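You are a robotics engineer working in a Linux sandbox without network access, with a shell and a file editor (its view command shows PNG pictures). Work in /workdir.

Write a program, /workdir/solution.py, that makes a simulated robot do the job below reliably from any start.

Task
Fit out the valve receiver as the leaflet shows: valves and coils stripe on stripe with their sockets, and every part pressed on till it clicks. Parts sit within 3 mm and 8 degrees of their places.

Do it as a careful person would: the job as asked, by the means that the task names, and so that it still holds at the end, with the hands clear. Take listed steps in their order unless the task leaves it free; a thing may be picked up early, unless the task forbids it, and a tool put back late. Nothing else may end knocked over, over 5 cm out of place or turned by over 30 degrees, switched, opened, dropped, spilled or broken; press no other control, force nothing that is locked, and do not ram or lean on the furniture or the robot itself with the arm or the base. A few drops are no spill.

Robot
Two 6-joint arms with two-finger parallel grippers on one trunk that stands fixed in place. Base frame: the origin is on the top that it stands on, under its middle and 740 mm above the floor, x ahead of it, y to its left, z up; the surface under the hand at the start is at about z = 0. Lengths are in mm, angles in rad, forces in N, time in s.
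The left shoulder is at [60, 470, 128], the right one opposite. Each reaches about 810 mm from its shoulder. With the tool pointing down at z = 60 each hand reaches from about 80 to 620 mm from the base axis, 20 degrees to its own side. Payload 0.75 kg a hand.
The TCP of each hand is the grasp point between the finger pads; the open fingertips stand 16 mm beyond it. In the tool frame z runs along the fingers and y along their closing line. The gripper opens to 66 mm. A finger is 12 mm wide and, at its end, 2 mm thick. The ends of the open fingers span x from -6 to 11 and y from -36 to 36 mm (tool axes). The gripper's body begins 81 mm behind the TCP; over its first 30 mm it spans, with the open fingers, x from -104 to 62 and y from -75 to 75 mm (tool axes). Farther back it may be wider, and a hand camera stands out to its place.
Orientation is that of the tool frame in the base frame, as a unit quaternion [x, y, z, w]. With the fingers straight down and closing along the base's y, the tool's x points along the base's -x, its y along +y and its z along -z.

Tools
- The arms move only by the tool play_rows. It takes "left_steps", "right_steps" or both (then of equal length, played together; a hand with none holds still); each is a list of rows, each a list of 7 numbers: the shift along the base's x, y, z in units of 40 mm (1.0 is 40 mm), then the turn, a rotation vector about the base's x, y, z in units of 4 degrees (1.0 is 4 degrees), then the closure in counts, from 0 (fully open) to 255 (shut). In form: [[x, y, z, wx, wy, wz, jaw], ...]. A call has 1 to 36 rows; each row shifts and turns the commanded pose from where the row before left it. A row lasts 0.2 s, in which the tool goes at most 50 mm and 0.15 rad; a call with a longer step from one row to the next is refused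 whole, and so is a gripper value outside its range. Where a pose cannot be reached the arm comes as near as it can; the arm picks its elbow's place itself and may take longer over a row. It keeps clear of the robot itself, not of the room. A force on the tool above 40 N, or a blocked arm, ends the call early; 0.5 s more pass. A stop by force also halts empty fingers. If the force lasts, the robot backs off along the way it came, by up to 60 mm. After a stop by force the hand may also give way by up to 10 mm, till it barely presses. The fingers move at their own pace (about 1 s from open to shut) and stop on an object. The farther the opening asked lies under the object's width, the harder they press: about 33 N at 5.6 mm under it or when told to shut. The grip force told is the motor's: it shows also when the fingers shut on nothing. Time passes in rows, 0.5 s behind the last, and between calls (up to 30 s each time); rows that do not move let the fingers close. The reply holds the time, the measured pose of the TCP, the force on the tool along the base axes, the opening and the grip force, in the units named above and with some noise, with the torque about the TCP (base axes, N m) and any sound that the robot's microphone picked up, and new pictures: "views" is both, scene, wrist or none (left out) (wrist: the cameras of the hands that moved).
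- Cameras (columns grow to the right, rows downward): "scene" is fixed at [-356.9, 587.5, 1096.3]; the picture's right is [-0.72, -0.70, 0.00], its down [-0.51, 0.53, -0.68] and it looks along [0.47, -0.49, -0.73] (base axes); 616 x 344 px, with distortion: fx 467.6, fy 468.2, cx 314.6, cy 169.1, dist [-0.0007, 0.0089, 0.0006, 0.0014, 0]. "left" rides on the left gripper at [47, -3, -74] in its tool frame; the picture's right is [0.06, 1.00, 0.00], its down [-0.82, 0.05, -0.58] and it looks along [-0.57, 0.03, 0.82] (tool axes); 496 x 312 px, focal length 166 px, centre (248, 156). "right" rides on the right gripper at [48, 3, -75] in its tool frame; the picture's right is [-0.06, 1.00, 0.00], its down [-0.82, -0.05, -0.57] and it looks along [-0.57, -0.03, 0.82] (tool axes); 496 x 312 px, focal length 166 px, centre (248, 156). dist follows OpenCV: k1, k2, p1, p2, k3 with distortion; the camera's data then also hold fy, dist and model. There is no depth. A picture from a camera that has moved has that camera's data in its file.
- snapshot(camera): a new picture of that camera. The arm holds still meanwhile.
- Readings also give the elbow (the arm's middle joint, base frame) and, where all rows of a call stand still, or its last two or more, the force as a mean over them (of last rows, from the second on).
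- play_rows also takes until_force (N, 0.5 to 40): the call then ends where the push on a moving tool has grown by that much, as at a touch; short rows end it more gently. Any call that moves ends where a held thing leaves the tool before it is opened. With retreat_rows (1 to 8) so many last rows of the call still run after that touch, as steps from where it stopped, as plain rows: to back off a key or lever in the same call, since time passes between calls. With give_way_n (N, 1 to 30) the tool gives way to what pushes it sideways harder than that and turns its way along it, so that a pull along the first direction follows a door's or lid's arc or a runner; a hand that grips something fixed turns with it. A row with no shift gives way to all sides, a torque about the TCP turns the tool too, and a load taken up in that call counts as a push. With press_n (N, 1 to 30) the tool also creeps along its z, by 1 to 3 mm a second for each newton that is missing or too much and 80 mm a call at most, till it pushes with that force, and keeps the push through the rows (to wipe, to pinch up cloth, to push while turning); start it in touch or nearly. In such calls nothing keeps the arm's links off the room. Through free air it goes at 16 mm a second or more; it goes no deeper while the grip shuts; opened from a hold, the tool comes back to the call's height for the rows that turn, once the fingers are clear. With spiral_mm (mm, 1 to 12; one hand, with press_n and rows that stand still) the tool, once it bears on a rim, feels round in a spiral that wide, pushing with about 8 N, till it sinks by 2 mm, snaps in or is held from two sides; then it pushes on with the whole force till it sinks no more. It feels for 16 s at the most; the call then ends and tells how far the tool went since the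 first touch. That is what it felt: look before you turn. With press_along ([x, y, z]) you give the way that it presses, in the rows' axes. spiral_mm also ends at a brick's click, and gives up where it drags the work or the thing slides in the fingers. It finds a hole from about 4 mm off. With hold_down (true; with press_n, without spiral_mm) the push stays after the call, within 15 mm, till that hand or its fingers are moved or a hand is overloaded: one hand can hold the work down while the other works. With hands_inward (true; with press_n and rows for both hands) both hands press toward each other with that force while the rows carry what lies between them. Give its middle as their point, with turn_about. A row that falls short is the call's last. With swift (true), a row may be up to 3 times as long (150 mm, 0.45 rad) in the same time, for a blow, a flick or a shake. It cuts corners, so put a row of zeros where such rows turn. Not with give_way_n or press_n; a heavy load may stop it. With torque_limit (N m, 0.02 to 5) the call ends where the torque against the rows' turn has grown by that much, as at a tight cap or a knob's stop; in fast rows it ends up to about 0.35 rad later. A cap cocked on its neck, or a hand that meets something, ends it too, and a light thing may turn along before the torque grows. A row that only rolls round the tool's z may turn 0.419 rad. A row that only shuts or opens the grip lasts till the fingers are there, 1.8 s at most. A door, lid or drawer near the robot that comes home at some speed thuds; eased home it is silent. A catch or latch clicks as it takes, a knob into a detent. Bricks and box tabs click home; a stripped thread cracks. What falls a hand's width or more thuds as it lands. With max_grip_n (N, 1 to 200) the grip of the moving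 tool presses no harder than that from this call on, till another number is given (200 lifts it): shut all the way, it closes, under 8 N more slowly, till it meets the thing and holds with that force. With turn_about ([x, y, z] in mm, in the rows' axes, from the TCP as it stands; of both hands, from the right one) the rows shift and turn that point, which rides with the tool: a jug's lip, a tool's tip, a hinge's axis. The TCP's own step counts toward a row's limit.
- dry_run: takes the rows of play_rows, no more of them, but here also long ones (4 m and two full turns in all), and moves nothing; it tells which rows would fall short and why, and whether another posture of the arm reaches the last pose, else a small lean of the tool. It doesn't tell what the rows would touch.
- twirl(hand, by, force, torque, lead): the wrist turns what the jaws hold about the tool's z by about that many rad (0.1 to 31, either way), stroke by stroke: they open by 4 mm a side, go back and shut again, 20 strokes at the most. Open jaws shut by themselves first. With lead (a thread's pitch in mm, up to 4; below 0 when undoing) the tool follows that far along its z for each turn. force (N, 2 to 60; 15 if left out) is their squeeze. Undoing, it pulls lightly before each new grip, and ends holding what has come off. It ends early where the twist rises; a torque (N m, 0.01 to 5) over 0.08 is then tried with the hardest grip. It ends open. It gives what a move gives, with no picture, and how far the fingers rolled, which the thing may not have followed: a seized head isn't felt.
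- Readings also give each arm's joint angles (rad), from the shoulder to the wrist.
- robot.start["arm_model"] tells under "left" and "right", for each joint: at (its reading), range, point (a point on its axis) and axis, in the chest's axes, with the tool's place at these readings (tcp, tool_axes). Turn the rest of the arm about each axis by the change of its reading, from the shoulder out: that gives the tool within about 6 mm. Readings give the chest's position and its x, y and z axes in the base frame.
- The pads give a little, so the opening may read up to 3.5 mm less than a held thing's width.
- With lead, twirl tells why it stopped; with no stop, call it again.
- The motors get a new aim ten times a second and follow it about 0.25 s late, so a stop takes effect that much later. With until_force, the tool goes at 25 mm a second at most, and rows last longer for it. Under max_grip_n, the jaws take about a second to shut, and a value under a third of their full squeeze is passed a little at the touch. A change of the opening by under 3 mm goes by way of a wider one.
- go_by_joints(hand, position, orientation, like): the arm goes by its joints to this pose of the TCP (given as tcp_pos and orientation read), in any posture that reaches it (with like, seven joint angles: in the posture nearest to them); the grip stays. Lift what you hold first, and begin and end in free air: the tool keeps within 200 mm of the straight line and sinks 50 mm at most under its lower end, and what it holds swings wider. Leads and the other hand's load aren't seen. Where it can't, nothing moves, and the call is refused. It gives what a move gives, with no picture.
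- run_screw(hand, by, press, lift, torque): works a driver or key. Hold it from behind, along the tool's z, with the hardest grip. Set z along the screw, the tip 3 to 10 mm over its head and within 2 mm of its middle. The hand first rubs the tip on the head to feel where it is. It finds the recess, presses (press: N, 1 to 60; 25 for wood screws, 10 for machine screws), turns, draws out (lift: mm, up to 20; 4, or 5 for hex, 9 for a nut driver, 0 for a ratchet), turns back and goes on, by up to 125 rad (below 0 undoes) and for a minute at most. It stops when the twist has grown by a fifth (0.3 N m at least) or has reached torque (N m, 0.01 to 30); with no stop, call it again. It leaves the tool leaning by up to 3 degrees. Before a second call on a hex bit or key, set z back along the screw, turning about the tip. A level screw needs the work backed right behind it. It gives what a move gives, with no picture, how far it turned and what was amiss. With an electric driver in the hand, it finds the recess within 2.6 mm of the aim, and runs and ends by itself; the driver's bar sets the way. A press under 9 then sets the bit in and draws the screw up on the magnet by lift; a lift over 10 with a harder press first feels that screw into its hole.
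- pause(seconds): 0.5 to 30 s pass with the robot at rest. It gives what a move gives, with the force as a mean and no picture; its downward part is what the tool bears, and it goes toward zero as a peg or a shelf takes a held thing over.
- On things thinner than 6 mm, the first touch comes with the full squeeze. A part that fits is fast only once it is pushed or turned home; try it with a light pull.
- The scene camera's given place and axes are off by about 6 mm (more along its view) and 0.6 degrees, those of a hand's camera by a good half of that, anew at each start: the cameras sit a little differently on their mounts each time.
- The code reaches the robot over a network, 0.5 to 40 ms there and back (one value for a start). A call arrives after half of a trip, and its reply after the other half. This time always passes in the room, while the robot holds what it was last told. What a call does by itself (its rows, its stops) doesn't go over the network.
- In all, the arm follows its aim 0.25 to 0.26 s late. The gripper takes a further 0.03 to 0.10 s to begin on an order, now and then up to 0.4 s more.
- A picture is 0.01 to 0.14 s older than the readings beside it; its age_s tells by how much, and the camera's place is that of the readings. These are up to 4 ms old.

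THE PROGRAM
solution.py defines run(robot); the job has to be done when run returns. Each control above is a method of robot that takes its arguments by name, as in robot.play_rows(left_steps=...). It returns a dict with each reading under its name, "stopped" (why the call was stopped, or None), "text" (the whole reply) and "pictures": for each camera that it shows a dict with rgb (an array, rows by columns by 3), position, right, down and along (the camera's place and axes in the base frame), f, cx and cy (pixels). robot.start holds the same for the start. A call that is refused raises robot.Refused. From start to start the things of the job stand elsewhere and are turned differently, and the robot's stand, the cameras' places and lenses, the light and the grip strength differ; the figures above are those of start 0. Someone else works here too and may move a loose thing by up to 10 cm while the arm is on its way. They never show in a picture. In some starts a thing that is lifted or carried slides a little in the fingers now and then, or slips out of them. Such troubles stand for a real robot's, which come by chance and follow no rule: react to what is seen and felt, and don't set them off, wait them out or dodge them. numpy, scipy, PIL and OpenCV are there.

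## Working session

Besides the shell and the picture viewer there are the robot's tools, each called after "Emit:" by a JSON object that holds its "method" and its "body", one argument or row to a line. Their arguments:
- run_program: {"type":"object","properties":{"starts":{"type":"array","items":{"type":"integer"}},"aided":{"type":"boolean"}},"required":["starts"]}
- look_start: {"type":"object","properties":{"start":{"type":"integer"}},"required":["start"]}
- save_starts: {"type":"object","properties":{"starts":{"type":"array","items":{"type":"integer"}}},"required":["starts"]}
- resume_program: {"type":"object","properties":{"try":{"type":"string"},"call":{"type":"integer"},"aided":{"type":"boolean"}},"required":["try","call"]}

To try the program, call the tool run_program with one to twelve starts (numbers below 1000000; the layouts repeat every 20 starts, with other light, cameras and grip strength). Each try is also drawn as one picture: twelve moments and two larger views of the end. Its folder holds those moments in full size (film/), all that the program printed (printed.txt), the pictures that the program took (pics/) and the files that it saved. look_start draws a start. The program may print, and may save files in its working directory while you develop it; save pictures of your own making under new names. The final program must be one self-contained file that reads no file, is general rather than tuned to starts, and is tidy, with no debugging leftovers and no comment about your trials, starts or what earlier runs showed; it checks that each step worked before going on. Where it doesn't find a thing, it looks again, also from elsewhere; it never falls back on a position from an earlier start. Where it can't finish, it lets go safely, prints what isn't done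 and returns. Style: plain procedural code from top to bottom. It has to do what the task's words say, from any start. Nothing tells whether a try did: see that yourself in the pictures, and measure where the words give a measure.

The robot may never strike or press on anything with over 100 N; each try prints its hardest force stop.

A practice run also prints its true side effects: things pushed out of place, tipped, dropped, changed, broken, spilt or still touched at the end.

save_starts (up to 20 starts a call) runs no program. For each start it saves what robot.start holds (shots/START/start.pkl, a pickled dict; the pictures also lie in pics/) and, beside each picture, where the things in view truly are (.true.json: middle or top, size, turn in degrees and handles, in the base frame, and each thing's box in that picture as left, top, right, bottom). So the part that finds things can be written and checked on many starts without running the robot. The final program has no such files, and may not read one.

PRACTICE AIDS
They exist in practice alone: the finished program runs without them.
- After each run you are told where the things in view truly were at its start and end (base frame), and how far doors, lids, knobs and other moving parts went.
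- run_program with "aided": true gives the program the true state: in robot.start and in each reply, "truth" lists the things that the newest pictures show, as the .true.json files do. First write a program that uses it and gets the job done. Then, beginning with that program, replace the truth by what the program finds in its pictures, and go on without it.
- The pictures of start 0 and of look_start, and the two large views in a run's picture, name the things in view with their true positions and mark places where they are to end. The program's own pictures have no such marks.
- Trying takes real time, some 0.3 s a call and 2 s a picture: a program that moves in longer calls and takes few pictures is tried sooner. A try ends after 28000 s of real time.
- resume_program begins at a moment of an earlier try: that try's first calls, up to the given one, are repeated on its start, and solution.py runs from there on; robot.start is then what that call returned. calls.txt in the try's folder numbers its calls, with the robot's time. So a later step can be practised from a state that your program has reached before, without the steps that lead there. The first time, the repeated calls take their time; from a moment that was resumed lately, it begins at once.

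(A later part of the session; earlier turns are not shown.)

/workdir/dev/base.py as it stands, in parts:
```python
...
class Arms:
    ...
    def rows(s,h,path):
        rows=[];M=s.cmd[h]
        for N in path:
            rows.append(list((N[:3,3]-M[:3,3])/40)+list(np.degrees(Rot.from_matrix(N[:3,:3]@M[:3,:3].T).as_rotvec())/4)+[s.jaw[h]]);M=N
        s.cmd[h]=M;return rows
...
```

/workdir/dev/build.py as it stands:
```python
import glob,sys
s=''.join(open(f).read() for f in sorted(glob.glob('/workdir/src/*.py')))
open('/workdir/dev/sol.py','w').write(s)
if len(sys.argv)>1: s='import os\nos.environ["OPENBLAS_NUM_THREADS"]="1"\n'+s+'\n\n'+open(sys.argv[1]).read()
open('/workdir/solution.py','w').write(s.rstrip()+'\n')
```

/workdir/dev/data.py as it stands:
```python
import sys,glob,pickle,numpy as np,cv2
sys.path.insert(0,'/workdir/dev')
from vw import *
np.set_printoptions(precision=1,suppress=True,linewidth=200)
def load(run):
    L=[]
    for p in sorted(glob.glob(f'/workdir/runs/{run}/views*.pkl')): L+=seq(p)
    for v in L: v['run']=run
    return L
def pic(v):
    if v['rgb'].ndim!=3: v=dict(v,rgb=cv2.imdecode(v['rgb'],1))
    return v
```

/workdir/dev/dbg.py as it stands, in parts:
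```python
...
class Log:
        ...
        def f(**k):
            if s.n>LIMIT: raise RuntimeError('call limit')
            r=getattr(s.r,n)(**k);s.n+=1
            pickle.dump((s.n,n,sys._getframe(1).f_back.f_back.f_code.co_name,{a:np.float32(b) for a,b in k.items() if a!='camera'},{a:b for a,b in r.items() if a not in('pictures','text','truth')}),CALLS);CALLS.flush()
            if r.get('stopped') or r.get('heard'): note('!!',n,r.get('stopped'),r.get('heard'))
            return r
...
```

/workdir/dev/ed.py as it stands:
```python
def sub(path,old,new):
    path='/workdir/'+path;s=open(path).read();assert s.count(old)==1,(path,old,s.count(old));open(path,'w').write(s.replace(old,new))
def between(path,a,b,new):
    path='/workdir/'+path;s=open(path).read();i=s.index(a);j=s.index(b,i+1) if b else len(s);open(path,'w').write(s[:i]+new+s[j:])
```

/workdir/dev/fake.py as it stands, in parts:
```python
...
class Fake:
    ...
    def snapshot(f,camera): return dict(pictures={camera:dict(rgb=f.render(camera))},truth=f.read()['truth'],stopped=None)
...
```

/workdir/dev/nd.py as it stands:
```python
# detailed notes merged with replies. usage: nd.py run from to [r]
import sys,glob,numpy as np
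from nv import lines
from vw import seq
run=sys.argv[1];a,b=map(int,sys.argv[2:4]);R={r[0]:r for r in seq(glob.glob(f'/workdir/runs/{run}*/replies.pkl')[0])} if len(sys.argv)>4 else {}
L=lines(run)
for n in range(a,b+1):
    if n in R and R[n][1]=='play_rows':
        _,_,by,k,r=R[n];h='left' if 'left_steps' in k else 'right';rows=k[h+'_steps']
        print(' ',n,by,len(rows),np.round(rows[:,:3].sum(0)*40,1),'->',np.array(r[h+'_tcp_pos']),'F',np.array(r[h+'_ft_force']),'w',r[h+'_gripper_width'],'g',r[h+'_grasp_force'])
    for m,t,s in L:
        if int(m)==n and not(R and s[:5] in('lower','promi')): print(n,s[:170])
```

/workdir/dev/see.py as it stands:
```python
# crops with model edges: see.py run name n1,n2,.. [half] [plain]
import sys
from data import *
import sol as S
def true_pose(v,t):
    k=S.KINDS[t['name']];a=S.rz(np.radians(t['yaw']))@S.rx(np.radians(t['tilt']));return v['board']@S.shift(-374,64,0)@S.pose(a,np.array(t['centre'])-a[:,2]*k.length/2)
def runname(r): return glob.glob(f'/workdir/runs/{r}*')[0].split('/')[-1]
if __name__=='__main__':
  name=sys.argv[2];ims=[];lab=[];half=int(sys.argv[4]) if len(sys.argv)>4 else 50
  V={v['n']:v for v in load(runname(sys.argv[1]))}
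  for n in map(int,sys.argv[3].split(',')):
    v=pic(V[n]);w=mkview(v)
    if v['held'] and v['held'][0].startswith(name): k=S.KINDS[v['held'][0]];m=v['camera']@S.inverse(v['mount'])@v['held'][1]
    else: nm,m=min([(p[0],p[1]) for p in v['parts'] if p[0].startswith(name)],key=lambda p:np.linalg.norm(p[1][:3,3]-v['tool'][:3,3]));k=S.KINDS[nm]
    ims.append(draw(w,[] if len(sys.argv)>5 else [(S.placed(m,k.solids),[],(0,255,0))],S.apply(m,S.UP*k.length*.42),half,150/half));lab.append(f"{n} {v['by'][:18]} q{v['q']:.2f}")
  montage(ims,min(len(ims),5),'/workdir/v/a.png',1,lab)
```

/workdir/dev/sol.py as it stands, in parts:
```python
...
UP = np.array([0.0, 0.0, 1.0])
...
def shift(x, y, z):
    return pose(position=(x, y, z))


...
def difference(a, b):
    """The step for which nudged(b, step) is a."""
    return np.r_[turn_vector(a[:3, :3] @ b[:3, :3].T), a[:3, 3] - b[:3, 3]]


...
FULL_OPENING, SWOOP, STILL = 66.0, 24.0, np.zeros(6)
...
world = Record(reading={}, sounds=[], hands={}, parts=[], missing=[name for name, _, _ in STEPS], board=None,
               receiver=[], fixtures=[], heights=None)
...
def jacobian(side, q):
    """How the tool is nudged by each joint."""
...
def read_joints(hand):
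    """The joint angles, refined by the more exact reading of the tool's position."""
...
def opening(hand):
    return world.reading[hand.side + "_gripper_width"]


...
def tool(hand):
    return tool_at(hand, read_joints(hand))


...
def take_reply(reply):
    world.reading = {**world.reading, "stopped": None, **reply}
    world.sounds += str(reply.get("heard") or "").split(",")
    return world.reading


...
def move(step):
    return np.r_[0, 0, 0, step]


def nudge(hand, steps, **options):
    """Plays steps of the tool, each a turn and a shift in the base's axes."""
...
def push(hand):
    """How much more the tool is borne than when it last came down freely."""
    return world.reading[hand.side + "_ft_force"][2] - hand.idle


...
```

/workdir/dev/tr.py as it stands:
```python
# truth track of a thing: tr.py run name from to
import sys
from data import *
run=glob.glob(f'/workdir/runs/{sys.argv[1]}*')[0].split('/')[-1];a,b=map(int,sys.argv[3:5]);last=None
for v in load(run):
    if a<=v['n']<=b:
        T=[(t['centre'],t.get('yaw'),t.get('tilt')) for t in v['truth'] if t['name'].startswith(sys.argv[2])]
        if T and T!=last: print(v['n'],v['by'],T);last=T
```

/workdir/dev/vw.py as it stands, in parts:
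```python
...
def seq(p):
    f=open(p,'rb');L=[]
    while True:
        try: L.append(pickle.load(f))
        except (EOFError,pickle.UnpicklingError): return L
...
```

```bash
cd /workdir; grep -rhi -E "heard|snap|pop" runs/01[0-4]*/printed.txt 2>/dev/null | cut -c1-260 | sort | uniq -c | sort -rn | head -8; cd dev; python3 - <<'E'
from vw import seq
import glob,collections
C=collections.Counter()
for p in glob.glob('/workdir/runs/017_*/replies.pkl'):
    for n,name,by,k,r in seq(p):
        if r.get('heard'): C[(repr(r['heard']),by)]+=1;keys=list(r)
print(C);print(keys)
E
python3 nd.py 017_start41 395 402 r | cut -c1-170; python3 nd.py 017_start44 284 312 | cut -c1-150 | tail -22
```

```text
      6    pop
      1 spiral    t 100.8 foot [-1.3 -1.1  1. ] rot [-1.3  1.2  0.2] q 0.33 0.46 F [-1.4, -2.3, 0.9] ([366.0, -120.0, 103.0], -89.0, 0) ['the right tool went since the first touch: [-0.1, -0.5, -1.0]', 'heard: snap', 'stopped in row 3 (right hand): it sank and bears a
      1 pull      t 106.3 foot [-2.7 -2.8 18. ] rot [-1.4  0.8  0.9] q 0.35 0.50 F [0.3, 0.8, -4.5] ([365.0, -121.0, 120.0], -88.0, 1) ['heard: pop']
      1   w SNAP t 72.8 [ 0.7 -0.6  1.1] yaw -0.8 F [ 9. -1.  6.] 
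      1   f16 SNAP t 54.2 [ 0.5 -0.9  0.8] yaw -0.1 F [-4. -1. 16.] 
      1   b SNAP t 94.1 [ 1.8 -0.5  1. ] yaw 0.3 F [-1. -0. 18.] 
      1   a SNAP t 38.9 [-0.5 -1.4  1.9] yaw -0.2 F [-2. -1. -1.] stopped in row 2 (right hand): it sank a
      1    snap
Counter({("'snap'", 'rock'): 52, ("'pop'", 'rise'): 14, ("'snap'", 'holds_fast'): 13, ("'snap'", 'lower'): 5, ("'pop'", 'set_opening'): 3, ("'pop'", 'slide'): 3, ("'snap'", 'set_opening'): 3, ("'pop'", 'travel'): 1, ("'thud'", 'travel'): 1, ("'snap'", 'push_home'): 1, ("'pop'", 'swoop'): 1, ("'pop'", 'holds_fast'): 1})
['stopped', 'time', 'left_tcp_pos', 'left_orientation', 'left_ft_force', 'left_ft_torque', 'left_gripper_width', 'left_grasp_force', 'left_joint angles', 'left_elbow', 'right_tcp_pos', 'right_orientation', 'right_ft_force', 'right_ft_torque', 'right_gripper_width', 'right_grasp_force', 'right_joint angles', 'right_elbow', "right joints allow a turn about the tool's z of", 'chest position', 'chest axes', 'heard']
  395 lower 3 [ 0.   0.  -5.6] -> [432.6  -8.7 131.5] F [ 9.1 14.7  0.4] w 28.1 g 27.0
  396 rock 7 [-0.9 -1.1 -4. ] -> [431.6  -9.2 132. ] F [ 7.2 11.4  1.5] w 28.1 g 27.2
396 push [-1.1 -0.4 3.3] [0.5 -0.6 -0.3] -1.30 []
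  397 rock 7 [-0.9 -1.1 -4. ] -> [430.6  -9.8 130.2] F [ 8.8 14.2  3.2] w 28.1 g 26.9
397 push [-1.5 -0.6 1.5] [1.0 -1.0 -0.4] 0.40 []
  398 rock 7 [-0.9 -1.1 -4. ] -> [430.7  -9.9 130. ] F [ 4.   4.2 -3.5] w 28.1 g 26.8
398 !! play_rows None snap
398 push [-1.1 -0.3 1.3] [1.4 -1.4 -0.6] -6.30 [snap]
  399 set_opening 2 [0. 0. 0.] -> [429.8 -12.5 125.4] F [ 3.2  6.7 -0.2] w 37.9 g 0.2
399 !! play_rows None pop
  400 rise 4 [-4.2 -4.7 99.7] -> [427.6 -16.1 215.5] F [-0.8 -1.  -4.4] w 37.9 g 0.1
400 !! play_rows None pop
401 left [0.0 0.0 0.0] [0.0 0.0 0.0]
401 LOST red coil [436.7 -13.4 101.0]
  402 travel 13 [-144.1 -414.3   27.8] -> [ 287.1 -432.3  266.6] F [3.5 0.5 1.7] w 37.9 g 0.0
286 share 0.64 0.64
286 grip 0.44 29.50 [30.1 -0.6 72.4] [-0.41 0.01 -0.91] stripe 1.42 19.89
286 line up (463,-52,139 h10 l24 r0) True
287 swoop [0.3 -0.5 8.5] [-0.1 0.0 0.2] 1.60
288 lower [-0.1 -0.0 19.4] 0.50
289 lower [-0.2 -0.6 11.6] -0.30
290 lower [0.1 0.1 11.4] 2.80
291 lower [0.1 -0.5 3.3] 0.10
292 push [-0.3 -0.2 1.0] [0.9 -0.5 0.1] 1.20 []
293 push [-1.2 -0.4 0.7] [1.1 -0.7 -0.0] -0.80 []
294 push [-2.5 -0.6 0.5] [1.5 -1.1 -0.0] 4.30 []
295 push [-3.1 -0.7 0.5] [1.8 -1.2 0.2] 5.50 []
296 push [-2.9 -0.3 0.7] [2.7 -1.7 0.3] 4.30 []
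297 push [-3.1 -0.4 0.7] [2.8 -1.8 0.3] 8.10 []
298 push [-2.4 -0.0 0.8] [3.4 -2.4 0.3] 10.60 []
299 push [-2.3 0.1 1.0] [3.6 -2.5 0.3] 11.90 []
300 push [-1.8 -0.2 1.2] [4.2 -3.1 0.3] 14.40 []
304 !! play_rows stopped in row 3 (right hand): the held thing left the tool; the commanded pose is now the measured one None
307    true held [19.4 9.0 7.6] -90.00 4
307 pulled 8.69 [[-13.0 -6.2 -5.9] [-12.6 -6.1 -15.0]] [0.10 0.04] []
310    true held [-1.5 -0.7 -30.5] -90.00 0
312 LOST red coil [467.0 -50.8 39.6]
```

```bash
cd /workdir; python3 dev/build.py dev/dbg.py; cd dev; cat > t_k.py <<'E'
from vw import seq
import glob,numpy as np,sol as S
np.set_printoptions(precision=1,suppress=True,linewidth=200)
X=[];Y=[]
for p in glob.glob('/workdir/runs/017_*/replies.pkl'):
    R=seq(p)
    for a,b in zip(R,R[1:]):
        if b[2] not in('rock','push_home') or b[4].get('stopped') or a[1]!='play_rows': continue
        side='left' if 'left_steps' in b[3] else 'right';h=S.Record(side=side);rows=b[3][side+'_steps'].sum(0);d=np.r_[np.radians(rows[3:6]*4),rows[:3]*40]
        T=[];Q=[]
        for r in(a[4],b[4]):
            S.world.reading=r;q=S.read_joints(h);J=S.jacobian(side,q);Q.append(q);T.append(J.T@np.r_[np.array(r[side+'_ft_torque'])*1000,r[side+'_ft_force']]/1000)
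        X.append(np.linalg.solve(J,d)-(Q[1]-Q[0]));Y.append(T[1]-T[0])
X=np.array(X);Y=np.array(Y);print(len(X))
for j in range(6):
    k=-(X[:,j]@Y[:,j])/(X[:,j]@X[:,j]);print(j,'k %.1f'%k,'inv %.1f'%(-(Y[:,j]@Y[:,j])/(X[:,j]@Y[:,j])),'corr %.2f'%np.corrcoef(X[:,j],Y[:,j])[0,1],'rms mrad %.1f'%(1000*X[:,j].std()))
E
python3 t_k.py
```

```text
381
0 k 58.8 inv 1680.1 corr -0.19 rms mrad 1.8
1 k 146.4 inv 560.0 corr -0.52 rms mrad 6.2
2 k 113.1 inv 371.8 corr -0.56 rms mrad 6.4
3 k 37.2 inv 101.7 corr -0.55 rms mrad 6.7
4 k 18.1 inv 410.1 corr -0.21 rms mrad 6.2
5 k 3.3 inv 16.9 corr -0.45 rms mrad 7.7
```

```bash
cd /workdir/dev; cat > t_k2.py <<'E'
from vw import seq
import glob,numpy as np,sol as S
np.set_printoptions(precision=1,suppress=True,linewidth=200)
X=[];Y=[];Z=[]
for p in glob.glob('/workdir/runs/017_*/replies.pkl'):
    R=seq(p);i=1
    while i<len(R):
        j=i
        while j<len(R) and R[j][2]=='rock' and not R[j][4].get('stopped'): j+=1
        if j-i>=5:
            side='left' if 'left_steps' in R[i][3] else 'right';h=S.Record(side=side);rows=sum(b[3][side+'_steps'].sum(0) for b in R[i+1:j]);d=np.r_[np.radians(rows[3:6]*4),rows[:3]*40];T=[];Q=[];F=[]
            for r in(R[i][4],R[j-1][4]):
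                S.world.reading=r;q=S.read_joints(h);J=S.jacobian(side,q);Q.append(q);F.append(np.r_[np.array(r[side+'_ft_torque'])*1000,r[side+'_ft_force']]);T.append(J.T@F[-1]/1000)
            x=np.linalg.solve(J,d)-(Q[1]-Q[0]);X.append(x);Y.append(T[1]-T[0]);f=F[1]-F[0]
            if len(X)%3==0: print(p[-14:-12],R[i][0],'x',1000*x,'tau',Y[-1],'F',f[3:],'T',f[:3]/1000)
        i=j+1
X=np.array(X);Y=np.array(Y);print(len(X))
for j in range(6):
    k=-(X[:,j]@Y[:,j])/(X[:,j]@X[:,j]);print(j,'k %.1f'%k,'inv %.1f'%(-(Y[:,j]@Y[:,j])/(X[:,j]@Y[:,j])),'corr %.2f'%np.corrcoef(X[:,j],Y[:,j])[0,1],'rms mrad %.1f'%(1000*X[:,j].std()))
E
python3 t_k2.py
```

```text
41 691 x [ 1.7 26.2 16.2 37.  -4.7  0.8] tau [ 0.5 -7.1 -5.  -2.4  1.2 -0.1] F [ 0.   1.9 16.2] T [-0.  -0.1  0. ]
41 847 x [ 1.4 29.6 16.  35.5 -1.2  3.9] tau [ 0.2 -8.  -6.3 -2.9  1.  -0. ] F [ 1.9  3.9 18. ] T [-0.  -0.1 -0. ]
44 386 x [ 5.7 44.7 20.7 28.  18.6 15.1] tau [ -0.1 -10.9  -8.5  -2.    0.9  -0.1] F [ 2.   3.9 19.3] T [-0.2 -0.3 -0.3]
44 995 x [ 5.1 30.2 15.9 30.4 -5.5 14.5] tau [-0.6 -7.7 -4.9 -2.6  1.9 -0.1] F [ 1.2 -0.3 18.7] T [-0.1 -0.1 -0.1]
44 1150 x [ 7.  25.6 11.3 32.1 -2.3  3.7] tau [-0.2 -6.6 -4.5 -2.3  1.4 -0. ] F [ 1.   0.8 15.7] T [-0.1 -0.1 -0. ]
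44 1311 x [ 6.8 33.9  8.2 38.7  4.5 -5.4] tau [-0.3 -7.7 -5.5 -2.6  1.5  0. ] F [ 1.4  1.6 18.2] T [-0.1 -0.2 -0.2]
42 697 x [  1.3  39.7  12.4  47.2 -18.8  12. ] tau [ 0.1 -9.4 -4.8 -3.1  3.1 -0.1] F [-0.2  0.4 21. ] T [-0.1 -0.3 -0.1]
23
0 k 77.3 inv 168.8 corr -0.47 rms mrad 3.3
1 k 237.3 inv 243.9 corr -0.86 rms mrad 10.3
2 k 390.5 inv 449.3 corr -0.77 rms mrad 6.5
3 k 71.3 inv 72.2 corr -0.95 rms mrad 12.3
4 k 80.3 inv 372.0 corr -0.81 rms mrad 9.4
5 k 6.8 inv 9.8 corr -0.86 rms mrad 9.1
```

```bash
cd /workdir/dev; python3 nv.py 017_start43 200 300 | cut -c1-200; python3 nd.py 017_start43 240 256 r | cut -c1-170; python3 tr.py 017_start43 red 0 256 | cut -c1-140; python3 see.py 017_start43 red 242,244 60 p
```

```text
sll shut-4 g |205 FIT4 g sssllllllllll!p . left[-0.2 -0.3 -0.2] #4
224 red coi 12r: .
226 red coi 12r: .
229 red coi 10r: .
232 red coi 12r: .
235 red coi 9r: .
238 red coi 12r: .
241 red coi 10r: . . o65ssl shut-0 g.38 |251 ring18 !!stopped in row 22 (right hand): the held thing 
255 LOST red coil [481.8 -306.0 35.5] P266(0.71)
266 red coi 12r: . . o65ssl shut-0 g.44 |276 ring18 !!stopped in row 3 (right hand): the force on the g |278 ring18 g s !!stopped in row 5 (right hand): the force on the g |283 ring18 !!stopped in row
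295 LOST red coil [186.3 -329.0 39.8]
  240 travel 7 [ -6.3   0.3 -40.2] -> [ 481.4 -223.3  146.2] F [10.3  8.3  0.9] w 65.7 g 0.0
241 seen [-0.2 0.4 -0.3] [0.3 0.3 -0.0] stripe 0.48 156.94 1.00
241 choice red coil 9.82 right (500,-249,90 h-59 l21 r0) 63.22
  242 travel 9 [-15.9  -0.5  -5.2] -> [ 466.9 -224.9  143.2] F [8.7 6.  1.4] w 65.7 g 0.0
243 seen [0.1 -0.3 0.1] [-0.3 -0.1 0.0] stripe 0.42 156.71 1.00
  244 travel 3 [ 16.6 -31.2 -26.5] -> [ 482.1 -255.6  116.9] F [8.4 6.1 0.5] w 65.7 g 0.0
245 seen [-0.1 0.6 0.5] [0.1 -0.0 -0.0] stripe 0.42 156.74 1.00
245 pick open 65.00 pose [500.3 -250.0 11.1] [0.01 -0.00 1.00]
  246 swoop 7 [ -0.8   3.1 -19.8] -> [ 480.3 -252.4  108.8] F [ 0.9 -0.6  3. ] w 65.7 g 0.2
246 swoop [-1.1 0.2 19.8] [0.8 -1.1 0.1] 3.00
  247 swoop 7 [  1.1  -0.2 -15.8] -> [ 481.8 -252.4   92.9] F [0.6 0.9 2.5] w 65.7 g 0.1
247 swoop [0.1 0.2 3.8] [0.1 -0.1 0.1] 2.50
  248 lower 3 [ 0.  0. -3.] -> [ 482.6 -252.5   89.4] F [0.8 0.  1.5] w 65.7 g 0.0
  249 set_opening 2 [0. 0. 0.] -> [ 481.8 -253.4   88.3] F [-2.4  0.4  3.5] w 29.5 g 32.5
249 shut 29.50 expected 30
  250 rise 2 [ 0.6  4.9 61.6] -> [ 476.3 -252.9  105. ] F [ -2.9  -3.1 -32.9] w 29.8 g 32.9
251    true held [1.5 0.9 1.3] 157.00 2
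251 share 0.38 0.38
251 grip 0.03 29.80 [28.3 1.9 73.7] [-0.35 -0.01 -0.94] stripe 0.21 102.00
251 target 17.82 False [492.9 -314.0 9.3] [0.00 0.00 1.00]
  252 travel 30 [ -3.9 -65.9  15.1] -> [ 478.9 -300.3  158.1] F [3.8 0.9 1.9] w 0.0 g 26.2
252 !! play_rows stopped in row 22 (right hand): the held thing left the tool; the commanded pose is now the measured one None
253    true held [19.3 50.8 -70.6] 161.00 1
  254 set_opening 2 [0. 0. 0.] -> [ 477.8 -300.1  158. ] F [-4.9 -1.2 -1.2] w 65.7 g 0.0
  255 rise 2 [ 2.8  0.7 36.4] -> [ 479.9 -299.3  193.1] F [-9.  -2.6 -3.1] w 65.7 g 0.0
255 LOST red coil [481.8 -306.0 35.5]
  256 travel 6 [-23.4 -48.1 -37.9] -> [ 457.3 -346.6  151. ] F [9.1 3.  1.7] w 65.7 g 0.0
3 meet_receiver/<genexpr> [([480.0, -252.0, 52.0], 154.0, 1)]
96 still_there/move_part [([480.0, -252.0, 52.0], 155.0, 1)]
114 leave_seated/press_home [([480.0, -252.0, 52.0], 156.0, 1)]
139 still_there/move_part [([480.0, -252.0, 52.0], 157.0, 1)]
161 leave_seated/press_home [([480.0, -251.0, 52.0], 157.0, 1)]
251 check_grip/pick_up [([475.0, -253.0, 68.0], 157.0, 2)]
253 check_grip/carry_on [([481.0, -258.0, 54.0], 161.0, 1)]Traceback (most recent call last):
  File "/workdir/dev/see.py", line 12, in <module>
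    v=pic(V[n]);w=mkview(v)
          ~^^^
KeyError: 242
```

View /workdir/v/a.png

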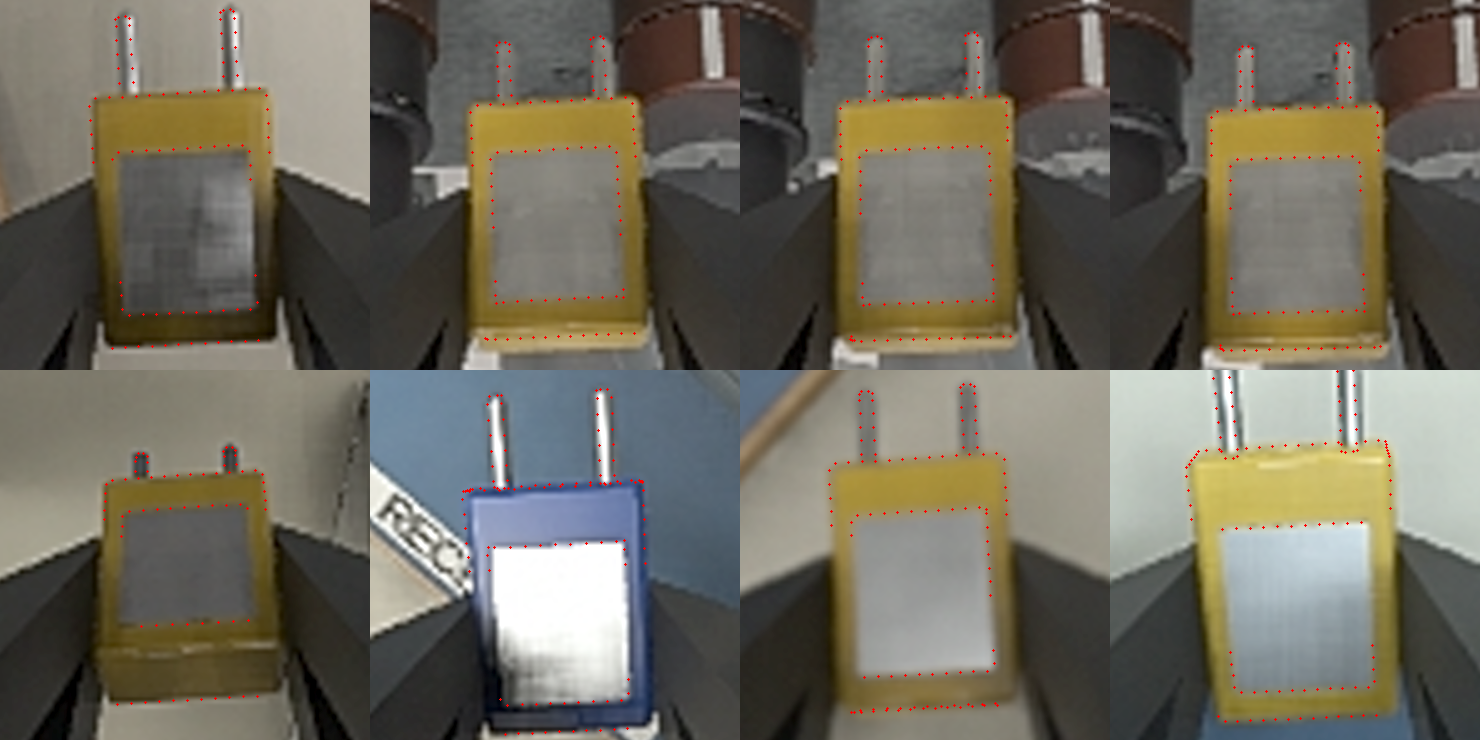

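```bash
cd /workdir/dev; python3 see.py 017_start43 red 225,231,237,243,245 45 p; python3 -c "
import cv2;im=cv2.imread('/workdir/v/a.png');cv2.imwrite('/workdir/v/a.png',(255*(im/255.)**.8).astype('uint8'))"
```

```text
Traceback (most recent call last):
  File "/workdir/dev/see.py", line 12, in <module>
    v=pic(V[n]);w=mkview(v)
          ~^^^
KeyError: 225
```

View /workdir/v/a.png

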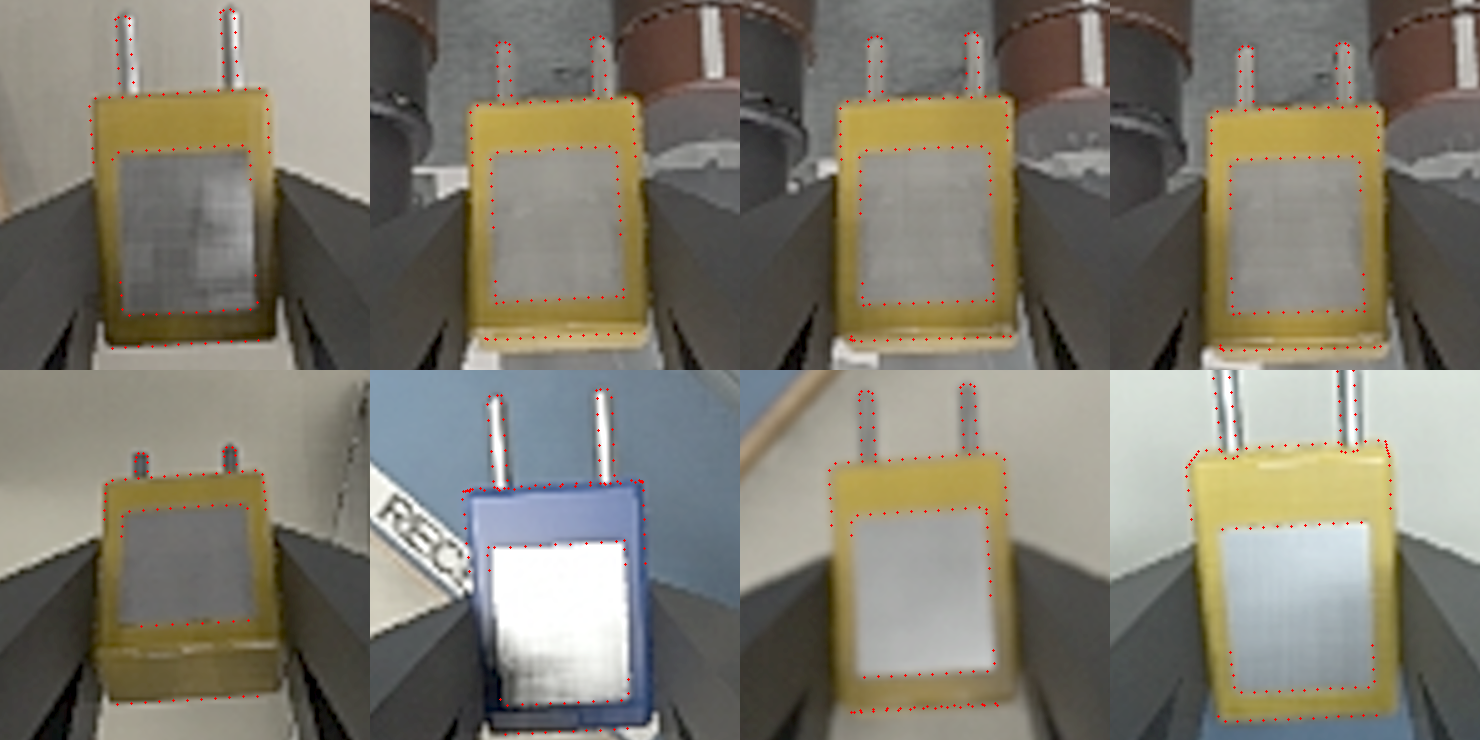

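```bash
cd /workdir; python3 - <<'E'
import sys;sys.path.insert(0,'dev')
from ed import *
sub('dev/see.py',"v=pic(V[n]);","n=min(V,key=lambda k:abs(k-n));v=pic(V[n]);")
E
cat > dev/exp_wedge.py <<'E'
def run(r):
    global robot
    robot=r;take_reply(r.start);np.set_printoptions(precision=1,suppress=True)
    hand=Record(side='right',jaw=255.,errors=np.zeros(18),idle=2.0,grip=shift(28,0,73));z0=tool(hand)[2,3]
    def say(w): print(w,'%.1f'%(tool(hand)[2,3]-z0),world.reading['right_ft_force'],world.reading['right_ft_torque'],world.reading['stopped'] or '')
    def truth():
        t=r.snapshot(camera='right')['truth'];print([(x['centre'],x['yaw'],x['tilt']) for x in t if x['name'] in('red coil','blue work board')])
    nudge(hand,[move(10*UP)]*2+[STILL]);say('up')
    foot=lambda:list(tool(hand)[:3,:3]@hand.grip[:3,3])
    for k in range(9):
        if tool(hand)[2,3]>z0+20: break
        up=move(UP*np.clip(push(hand)+16,-3,5));t=np.r_[0,0,.2,0,0,0]
        nudge(hand,[t+up,-2*t,2*t,-2*t,t,STILL],turn_about=foot());say('twist')
    truth()
E
python3 dev/build.py dev/exp_wedge.py; grep -c . runs/017_start43/calls.txt; sed -n 249,250p runs/017_start43/calls.txt
```

```text
1401
249 521.2 s play_rows
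250 522.1 s play_rows
```

Emit:
{"method": "resume_program", "body": {
  "try": "017_start43",
  "call": 249,
  "aided": true
}}

```text
start 43: the program ran to its end; ended at 534 s after 6 calls; force stops 0; side effects: none; picture: runs/018_start43/film.png
truly, at the start (base frame, mm): small valve middle [267.0, 129.0, 24.0], turned -82.0 degrees; small valve middle [204.0, -5.0, 21.0], turned 79.0 degrees; tall valve middle [237.0, -411.0, 22.0], turned 115.0 degrees; black metal valve middle [496.0, -404.0, 42.0], turned 119.0 degrees; red coil middle [480.0, -252.0, 52.0], turned 154.0 degrees; green coil middle [327.0, -324.0, 25.0], turned 29.0 degrees; blue crystal middle [192.0, -119.0, 5.0], turned 179.0 degrees; screening can middle [508.0, 53.0, 56.0], turned 168.0 degrees; fluted knob middle [85.0, 167.0, 11.0], turned 66.0 degrees; screening can middle [515.0, -119.0, 56.0], turned 148.0 degrees; fluted knob middle [553.0, 176.0, 11.0], turned -96.0 degrees; receiver chassis middle [374.0, -64.0, 65.0], turned -90.0 degrees; blue work board middle [374.0, -64.0, 13.0], turned -90.0 degrees; green t-shirt middle [328.0, -518.0, 42.0], its own corners (two of the hem, then the upper outer ends) [[291.0, -397.0, 3.0], [195.0, -551.0, 11.0], [265.0, -576.0, 11.0], [342.0, -465.0, 1.0]], the middle of its top edge [277.0, -623.0, 8.0], 12% lying open; receiver leaflet middle [666.0, -81.0, 133.0], turned -91.0 degrees; orange t-shirt middle [278.0, 398.0, 51.0], its own corners (two of the hem, then the upper outer ends) [[279.0, 484.0, 1.0], [250.0, 446.0, 2.0], [187.0, 320.0, 1.0], [208.0, 464.0, 1.0]], the middle of its top edge [241.0, 344.0, 77.0], 11% lying open
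truly, at the end (base frame, mm): small valve middle [429.0, 48.0, 102.0], turned -89.0 degrees; tall valve middle [237.0, -411.0, 22.0], turned 115.0 degrees; black metal valve middle [496.0, -404.0, 42.0], turned 119.0 degrees; red coil middle [472.0, -255.0, 53.0], turned 159.0 degrees; green coil middle [298.0, -336.0, 24.0], turned 20.0 degrees; blue crystal middle [192.0, -119.0, 5.0], turned 179.0 degrees; yellow crystal middle [523.0, -257.0, 14.0], turned -141.0 degrees; screening can middle [429.0, 48.0, 106.0], turned -136.0 degrees; fluted knob middle [85.0, 167.0, 11.0], turned 66.0 degrees; screening can middle [427.0, -80.0, 106.0], turned 155.0 degrees; fluted knob middle [553.0, 176.0, 11.0], turned -96.0 degrees; receiver chassis middle [369.0, -67.0, 65.0], turned -91.0 degrees; orange t-shirt middle [278.0, 398.0, 51.0], its own corners (two of the hem, then the upper outer ends) [[279.0, 484.0, 1.0], [250.0, 446.0, 2.0], [187.0, 320.0, 1.0], [208.0, 464.0, 1.0]], the middle of its top edge [241.0, 344.0, 77.0], 11% lying open; blue work board middle [369.0, -67.0, 13.0], turned -91.0 degrees; receiver leaflet middle [666.0, -81.0, 133.0], turned -91.0 degrees; green t-shirt middle [328.0, -518.0, 42.0], its own corners (two of the hem, then the upper outer ends) [[291.0, -397.0, 3.0], [195.0, -551.0, 11.0], [265.0, -576.0, 11.0], [342.0, -465.0, 1.0]], the middle of its top edge [277.0, -623.0, 8.0], 12% lying open
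up 0.8 [-1.3, -3.1, -20.5] [0.23, -0.56, 0.08] 
twist 1.8 [3.4, 4.1, -1.7] [-0.13, 0.2, -0.47] 
twist 3.8 [6.2, 3.4, -4.6] [-0.18, 0.33, -0.5] 
twist 5.8 [4.8, -1.8, -7.2] [-0.12, 0.16, -0.18] 
twist 22.2 [6.0, 6.2, 1.5] [0.0, 0.15, -0.07] stopped in row 6 (right hand): the held thing left the tool; the commanded pose is now the measured one
[([472.0, -255.0, 53.0], 159.0, 1), ([369.0, -67.0, 13.0], -91.0, 0)]
```

```bash
cd /workdir/dev; python3 tr.py 017_start43 red 254 330 | cut -c1-120 | head -12; python3 tr.py 017_start43 "blue work" 250 330 | cut -c1-120 | head; python3 nd.py 017_start43 274 296 r | cut -c1-200 | grep -v "share\|grip\|true held" | head -24
```

```text
257 look_over/survey [([481.0, -258.0, 54.0], 161.0, 1)]
276 check_grip/pick_up [([473.0, -261.0, 71.0], 160.0, 3)]
278 check_grip/carry_on [([461.0, -269.0, 55.0], 158.0, 3)]
280 check_grip/put_down [([477.0, -258.0, 65.0], 159.0, 4)]
283 check_grip/carry_on [([478.0, -259.0, 56.0], 155.0, 4)]
285 check_grip/carry_on [([466.0, -266.0, 56.0], 154.0, 5)]
287 check_grip/carry_on [([512.0, -165.0, 181.0], 174.0, 8)]
289 check_grip/carry_on [([509.0, -177.0, 149.0], 161.0, 7)]
297 look_over/survey [([167.0, -343.0, 40.0], -170.0, 0)]
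319 check_grip/pick_up [([165.0, -342.0, 86.0], -170.0, 1)]
321 check_grip/press_home [([445.0, -15.0, 187.0], -87.0, 90)]
324 check_grip/put_down [([457.0, -309.0, 67.0], -74.0, 97)]
251 check_grip/pick_up [([371.0, -65.0, 22.0], -91.0, 2)]
257 look_over/survey [([374.0, -71.0, 13.0], -90.0, 0)]
276 check_grip/pick_up [([369.0, -73.0, 23.0], -91.0, 2)]
278 check_grip/carry_on [([361.0, -78.0, 13.0], -93.0, 0)]
280 check_grip/put_down [([372.0, -72.0, 18.0], -91.0, 1)]
283 check_grip/carry_on [([372.0, -72.0, 13.0], -91.0, 0)]
285 check_grip/carry_on [([364.0, -76.0, 13.0], -92.0, 0)]
287 check_grip/carry_on [([388.0, -5.0, 86.0], -78.0, 24)]
289 check_grip/carry_on [([394.0, -14.0, 32.0], -80.0, 3)]
321 check_grip/press_home [([393.0, -14.0, 32.0], -80.0, 3)]
  274 set_opening 2 [0. 0. 0.] -> [ 481.5 -259.5   90.1] F [-2.3 -0.6  4.2] w 29.7 g 32.8
274 shut 29.70 expected 30
  275 rise 2 [ 0.6  4.9 61.5] -> [ 474.2 -260.   107.9] F [ -0.9  -1.6 -33.5] w 30.0 g 32.6
276 target 18.39 False [492.9 -314.0 9.3] [0.00 0.00 1.00]
  277 travel 3 [ -3.3 -61.9  10.1] -> [ 463.7 -270.2   92.6] F [-11.4  -7.4 -14.6] w 30.4 g 32.3
277 !! play_rows stopped in row 3 (right hand): the force on the tool passed its limit at 40 N (the readings are from after the stop); the commanded pose is now the measured 
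278 target 18.39 False [492.3 -247.3 9.3] [0.00 0.00 1.00]
  279 travel 4 [10.1 24.6 24. ] -> [ 479.4 -257.7  104.2] F [-10.3 -13.1 -28.5] w 30.4 g 33.0
280 line up (492,-248,89 h-74 l18 r-3) True
  281 swoop 7 [-6.1  6.1  9.5] -> [ 480.6 -257.8   97. ] F [ 18.4   1.4 -27.5] w 30.1 g 33.2
281 swoop [6.3 -9.3 -8.7] [-2.3 0.7 -1.6] -27.50
  282 swoop 7 [-7.3  6.2 12.7] -> [ 480.5 -259.    95.7] F [ -3.4  -4.4 -14.9] w 30.0 g 32.7
282 !! play_rows stopped in row 5 (right hand): the force on the tool passed its limit at 40 N (the readings are from after the stop); the commanded pose is now the measured 
283 target 18.49 False [388.8 -317.1 9.3] [0.00 0.00 1.00]
  284 travel 7 [-111.2  -62.1   31.9] -> [ 470.5 -269.9   92.7] F [-12.8  -8.9 -17.2] w 29.8 g 33.1
284 !! play_rows stopped in row 5 (right hand): the force on the tool passed its limit at 40 N (the readings are from after the stop); the commanded pose is now the measured 
285 target 10.85 True [450.1 -8.9 61.0] [0.00 0.00 1.00]
  286 travel 28 [-29.1 257.1  78.2] -> [ 511.4 -163.4  224.5] F [ -0.5   0.5 -29.3] w 31.0 g 32.8
286 !! play_rows stopped in row 18 (right hand): the arm was blocked; the commanded pose is now the measured one None
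287 target 18.72 False [388.2 -250.3 9.3] [0.00 0.00 1.00]
  288 travel 15 [-143.6  -92.2 -107.3] -> [ 511.6 -174.9  191.3] F [-4.4 -3.7 -3.3] w 31.0 g 33.0
288 !! play_rows stopped in row 4 (right hand): the force on the tool passed its limit at 40 N (the readings are from after the stop); the commanded pose is now the measured 
  290 travel 17 [-341.3 -158.1 -103.5] -> [ 169.3 -333.4  104.7] F [0.  0.8 2.6] w 31.0 g 32.3
  291 swoop 7 [  2.8   0.1 -13.8] -> [ 173.4 -332.5   87.3] F [ 0.1 -1.   3.1] w 31.0 g 32.8
```

```bash
cd /workdir; cat > dev/exp_wedge.py <<'E'
def run(r):
    global robot
    robot=r;take_reply(r.start);np.set_printoptions(precision=1,suppress=True)
    hand=Record(side='right',jaw=255.,errors=np.zeros(18),idle=2.0,grip=shift(28,0,73));z0=tool(hand)[2,3]
    def say(w):
        t=r.snapshot(camera='right')['truth']
        print(w,'%.1f'%(tool(hand)[2,3]-z0),world.reading['right_ft_force'],world.reading['stopped'] or '',[(x['centre'],x['yaw'],x['tilt']) for x in t if x['name'] in('red coil','blue work board')])
    foot=lambda:list(tool(hand)[:3,:3]@hand.grip[:3,3])
    nudge(hand,[move(8*UP),STILL])
    for amp,pull in((.15,8),(.15,8),(.25,8),(.25,8),(.25,8),(.35,8),(.35,8),(.35,8),(.35,14),(.35,14)):
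        if tool(hand)[2,3]>z0+14 or world.reading['stopped']: break
        a=np.radians(np.arange(0,721,60));c=np.c_[amp*np.cos(a),amp*np.sin(a),0*a,0*a,0*a,0*a]
        steps=np.diff(np.vstack([STILL,c,STILL,STILL]),axis=0);steps[0]+=move(UP*np.clip(push(hand)+pull,-3,5))
        steps=list(steps)
        nudge(hand,steps[:7],turn_about=foot());f=world.reading['right_ft_force']
        nudge(hand,steps[7:],turn_about=foot());say('rock %.2f %d %s'%(amp,pull,f))
E
python3 dev/build.py dev/exp_wedge.py
```

```text
(no output)
```

Emit:
{"method": "resume_program", "body": {
  "try": "017_start43",
  "call": 249,
  "aided": true
}}

```text
start 43: the program ran to its end; ended at 548 s after 13 calls; force stops 0; side effects: none; picture: runs/019_start43/film.png
truly, at the start (base frame, mm): small valve middle [267.0, 129.0, 24.0], turned -82.0 degrees; small valve middle [204.0, -5.0, 21.0], turned 79.0 degrees; tall valve middle [237.0, -411.0, 22.0], turned 115.0 degrees; black metal valve middle [496.0, -404.0, 42.0], turned 119.0 degrees; red coil middle [480.0, -252.0, 52.0], turned 154.0 degrees; green coil middle [327.0, -324.0, 25.0], turned 29.0 degrees; blue crystal middle [192.0, -119.0, 5.0], turned 179.0 degrees; screening can middle [508.0, 53.0, 56.0], turned 168.0 degrees; fluted knob middle [85.0, 167.0, 11.0], turned 66.0 degrees; screening can middle [515.0, -119.0, 56.0], turned 148.0 degrees; fluted knob middle [553.0, 176.0, 11.0], turned -96.0 degrees; receiver chassis middle [374.0, -64.0, 65.0], turned -90.0 degrees; blue work board middle [374.0, -64.0, 13.0], turned -90.0 degrees; green t-shirt middle [328.0, -518.0, 42.0], its own corners (two of the hem, then the upper outer ends) [[291.0, -397.0, 3.0], [195.0, -551.0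, 11.0], [265.0, -576.0, 11.0], [342.0, -465.0, 1.0]], the middle of its top edge [277.0, -623.0, 8.0], 12% lying open; receiver leaflet middle [666.0, -81.0, 133.0], turned -91.0 degrees; orange t-shirt middle [278.0, 398.0, 51.0], its own corners (two of the hem, then the upper outer ends) [[279.0, 484.0, 1.0], [250.0, 446.0, 2.0], [187.0, 320.0, 1.0], [208.0, 464.0, 1.0]], the middle of its top edge [241.0, 344.0, 77.0], 11% lying open
truly, at the end (base frame, mm): tall valve middle [237.0, -411.0, 22.0], turned 115.0 degrees; black metal valve middle [496.0, -404.0, 42.0], turned 119.0 degrees; red coil middle [503.0, -239.0, 53.0], turned 157.0 degrees; green coil middle [333.0, -331.0, 24.0], turned -73.0 degrees; blue crystal middle [192.0, -119.0, 5.0], turned 179.0 degrees; screening can middle [440.0, 62.0, 106.0], turned -132.0 degrees; fluted knob middle [85.0, 167.0, 11.0], turned 66.0 degrees; screening can middle [446.0, -66.0, 106.0], turned 159.0 degrees; fluted knob middle [553.0, 176.0, 11.0], turned -96.0 degrees; receiver chassis middle [388.0, -57.0, 65.0], turned -87.0 degrees; orange t-shirt middle [278.0, 398.0, 51.0], its own corners (two of the hem, then the upper outer ends) [[279.0, 484.0, 1.0], [250.0, 446.0, 2.0], [187.0, 320.0, 1.0], [208.0, 464.0, 1.0]], the middle of its top edge [241.0, 344.0, 77.0], 11% lying open; blue work board middle [388.0, -57.0, 13.0], turned -87.0 degrees; receiver leaflet middle [666.0, -81.0, 133.0], turned -91.0 degrees; green t-shirt middle [328.0, -518.0, 42.0], its own corners (two of the hem, then the upper outer ends) [[291.0, -397.0, 3.0], [195.0, -551.0, 11.0], [265.0, -576.0, 11.0], [342.0, -465.0, 1.0]], the middle of its top edge [277.0, -623.0, 8.0], 12% lying open; grey caddy middle [319.0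, 688.0, 21.0], turned -90.0 degrees; folded blue t-shirt middle [583.0, 387.0, 29.0], turned -89.0 degrees
rock 0.15 8 [3.0, 1.7, -9.3] -1.4 [-5.3, -2.8, -6.4]  [([480.0, -252.0, 52.0], 152.0, 0), ([374.0, -64.0, 13.0], -90.0, 0)]
rock 0.15 8 [0.4, 0.4, -9.2] -3.9 [-6.3, -6.9, -9.0]  [([479.0, -252.0, 52.0], 153.0, 1), ([373.0, -64.0, 13.0], -90.0, 0)]
rock 0.25 8 [-6.0, -2.4, -9.7] -7.9 [-22.2, -17.7, 0.2]  [([477.0, -253.0, 53.0], 153.0, 3), ([371.0, -66.0, 13.0], -90.0, 0)]
rock 0.25 8 [-14.3, -6.7, -12.9] 3.0 [-6.6, -3.8, -0.6] stopped in row 10 (right hand): the held thing left the tool; the commanded pose is now the measured one [([503.0, -239.0, 53.0], 157.0, 2), ([388.0, -57.0, 13.0], -87.0, 0)]
```

```bash
cd /workdir; cat > dev/exp_wedge.py <<'E'
def run(r):
    global robot
    robot=r;take_reply(r.start);np.set_printoptions(precision=1,suppress=True)
    hand=Record(side='right',jaw=255.,errors=np.zeros(18),idle=0.0,grip=shift(28,0,73));m0=tool(hand);z0=m0[2,3]
    def say(w):
        t=r.snapshot(camera='right')['truth']
        print(w,difference(tool(hand),m0)[3:],world.reading['right_ft_force'],opening(hand),world.reading['stopped'] or '',[(x['centre'],x['yaw'],x['tilt']) for x in t if x['name'] in('red coil','blue work board')])
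    K=np.array([100,240,380,70,110,9])*1000.
    def give(f):
        J=jacobian('right',read_joints(hand));return J@(J.T@move(UP*f)/K)
    for k in range(12):
        if tool(hand)[2,3]>z0+16 or world.reading['stopped']: break
        off=difference(tool(hand),m0);off[5]=0
        f=np.clip(push(hand)+27,-8,10)
        nudge(hand,[(give(f)-.4*off)/2]*2+[STILL])
        if k>1: take_reply(r.pause(seconds=12))
        say('pull %.0f'%f)
E
python3 dev/build.py dev/exp_wedge.py
```

```text
(no output)
```

Emit:
{"method": "resume_program", "body": {
  "try": "017_start43",
  "call": 249,
  "aided": true
}}

```text
start 43: the program ran to its end; ended at 578 s after 16 calls; force stops 0; side effects: rx red is still touched; picture: runs/020_start43/film.png
truly, at the start (base frame, mm): small valve middle [267.0, 129.0, 24.0], turned -82.0 degrees; small valve middle [204.0, -5.0, 21.0], turned 79.0 degrees; tall valve middle [237.0, -411.0, 22.0], turned 115.0 degrees; black metal valve middle [496.0, -404.0, 42.0], turned 119.0 degrees; red coil middle [480.0, -252.0, 52.0], turned 154.0 degrees; green coil middle [327.0, -324.0, 25.0], turned 29.0 degrees; blue crystal middle [192.0, -119.0, 5.0], turned 179.0 degrees; screening can middle [508.0, 53.0, 56.0], turned 168.0 degrees; fluted knob middle [85.0, 167.0, 11.0], turned 66.0 degrees; screening can middle [515.0, -119.0, 56.0], turned 148.0 degrees; fluted knob middle [553.0, 176.0, 11.0], turned -96.0 degrees; receiver chassis middle [374.0, -64.0, 65.0], turned -90.0 degrees; blue work board middle [374.0, -64.0, 13.0], turned -90.0 degrees; green t-shirt middle [328.0, -518.0, 42.0], its own corners (two of the hem, then the upper outer ends) [[291.0, -397.0, 3.0], [195.0, -551.0, 11.0],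 [265.0, -576.0, 11.0], [342.0, -465.0, 1.0]], the middle of its top edge [277.0, -623.0, 8.0], 12% lying open; receiver leaflet middle [666.0, -81.0, 133.0], turned -91.0 degrees; orange t-shirt middle [278.0, 398.0, 51.0], its own corners (two of the hem, then the upper outer ends) [[279.0, 484.0, 1.0], [250.0, 446.0, 2.0], [187.0, 320.0, 1.0], [208.0, 464.0, 1.0]], the middle of its top edge [241.0, 344.0, 77.0], 11% lying open
truly, at the end (base frame, mm): tall valve middle [237.0, -411.0, 22.0], turned 115.0 degrees; black metal valve middle [496.0, -404.0, 42.0], turned 119.0 degrees; red coil middle [491.0, -248.0, 90.0], turned 158.0 degrees; green coil middle [309.0, -335.0, 24.0], turned 23.0 degrees; blue crystal middle [192.0, -119.0, 5.0], turned 179.0 degrees; yellow crystal middle [532.0, -251.0, 14.0], turned -140.0 degrees; screening can middle [432.0, 52.0, 106.0], turned -135.0 degrees; fluted knob middle [85.0, 167.0, 11.0], turned 66.0 degrees; screening can middle [433.0, -76.0, 106.0], turned 157.0 degrees; fluted knob middle [553.0, 176.0, 11.0], turned -96.0 degrees; receiver chassis middle [375.0, -64.0, 65.0], turned -90.0 degrees; orange t-shirt middle [278.0, 398.0, 51.0], its own corners (two of the hem, then the upper outer ends) [[279.0, 484.0, 1.0], [250.0, 446.0, 2.0], [187.0, 320.0, 1.0], [208.0, 464.0, 1.0]], the middle of its top edge [241.0, 344.0, 77.0], 11% lying open; receiver leaflet middle [666.0, -81.0, 133.0], turned -91.0 degrees; blue work board middle [375.0, -64.0, 13.0], turned -90.0 degrees; green t-shirt middle [328.0, -518.0, 42.0], its own corners (two of the hem, then the upper outer ends) [[291.0, -397.0, 3.0], [195.0, -551.0, 11.0], [265.0, -576.0, 11.0], [342.0, -465.0, 1.0]], the middle of its top edge [277.0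, -623.0, 8.0], 12% lying open; grey caddy middle [319.0, 688.0, 21.0], turned -90.0 degrees
pull 10 [-0.   0.1 -0. ] [-1.8, -0.2, -5.0] 29.5  [([481.0, -251.0, 52.0], 157.0, 1), ([374.0, -64.0, 13.0], -90.0, 0)]
pull 10 [-0.   0.1  0.1] [-4.5, -2.1, -13.8] 29.5  [([481.0, -251.0, 52.0], 158.0, 1), ([374.0, -64.0, 13.0], -90.0, 0)]
pull 10 [0.6 0.2 2. ] [-2.4, -1.3, -20.6] 29.5  [([481.0, -251.0, 54.0], 158.0, 1), ([374.0, -64.0, 13.0], -90.0, 0)]
pull 6 [ 1.7 -0.4  4.5] [-2.7, -0.9, -24.1] 29.5  [([482.0, -252.0, 56.0], 158.0, 2), ([374.0, -64.0, 13.0], -90.0, 0)]
pull 3 [ 3.  -2.3  7.4] [1.6, 0.0, -23.5] 29.8  [([482.0, -253.0, 59.0], 157.0, 4), ([375.0, -64.0, 13.0], -90.0, 0)]
pull 4 [10.4 -0.2 38.2] [1.1, 0.8, -1.6] 29.8  [([491.0, -248.0, 90.0], 158.0, 6), ([375.0, -64.0, 13.0], -90.0, 0)]
```

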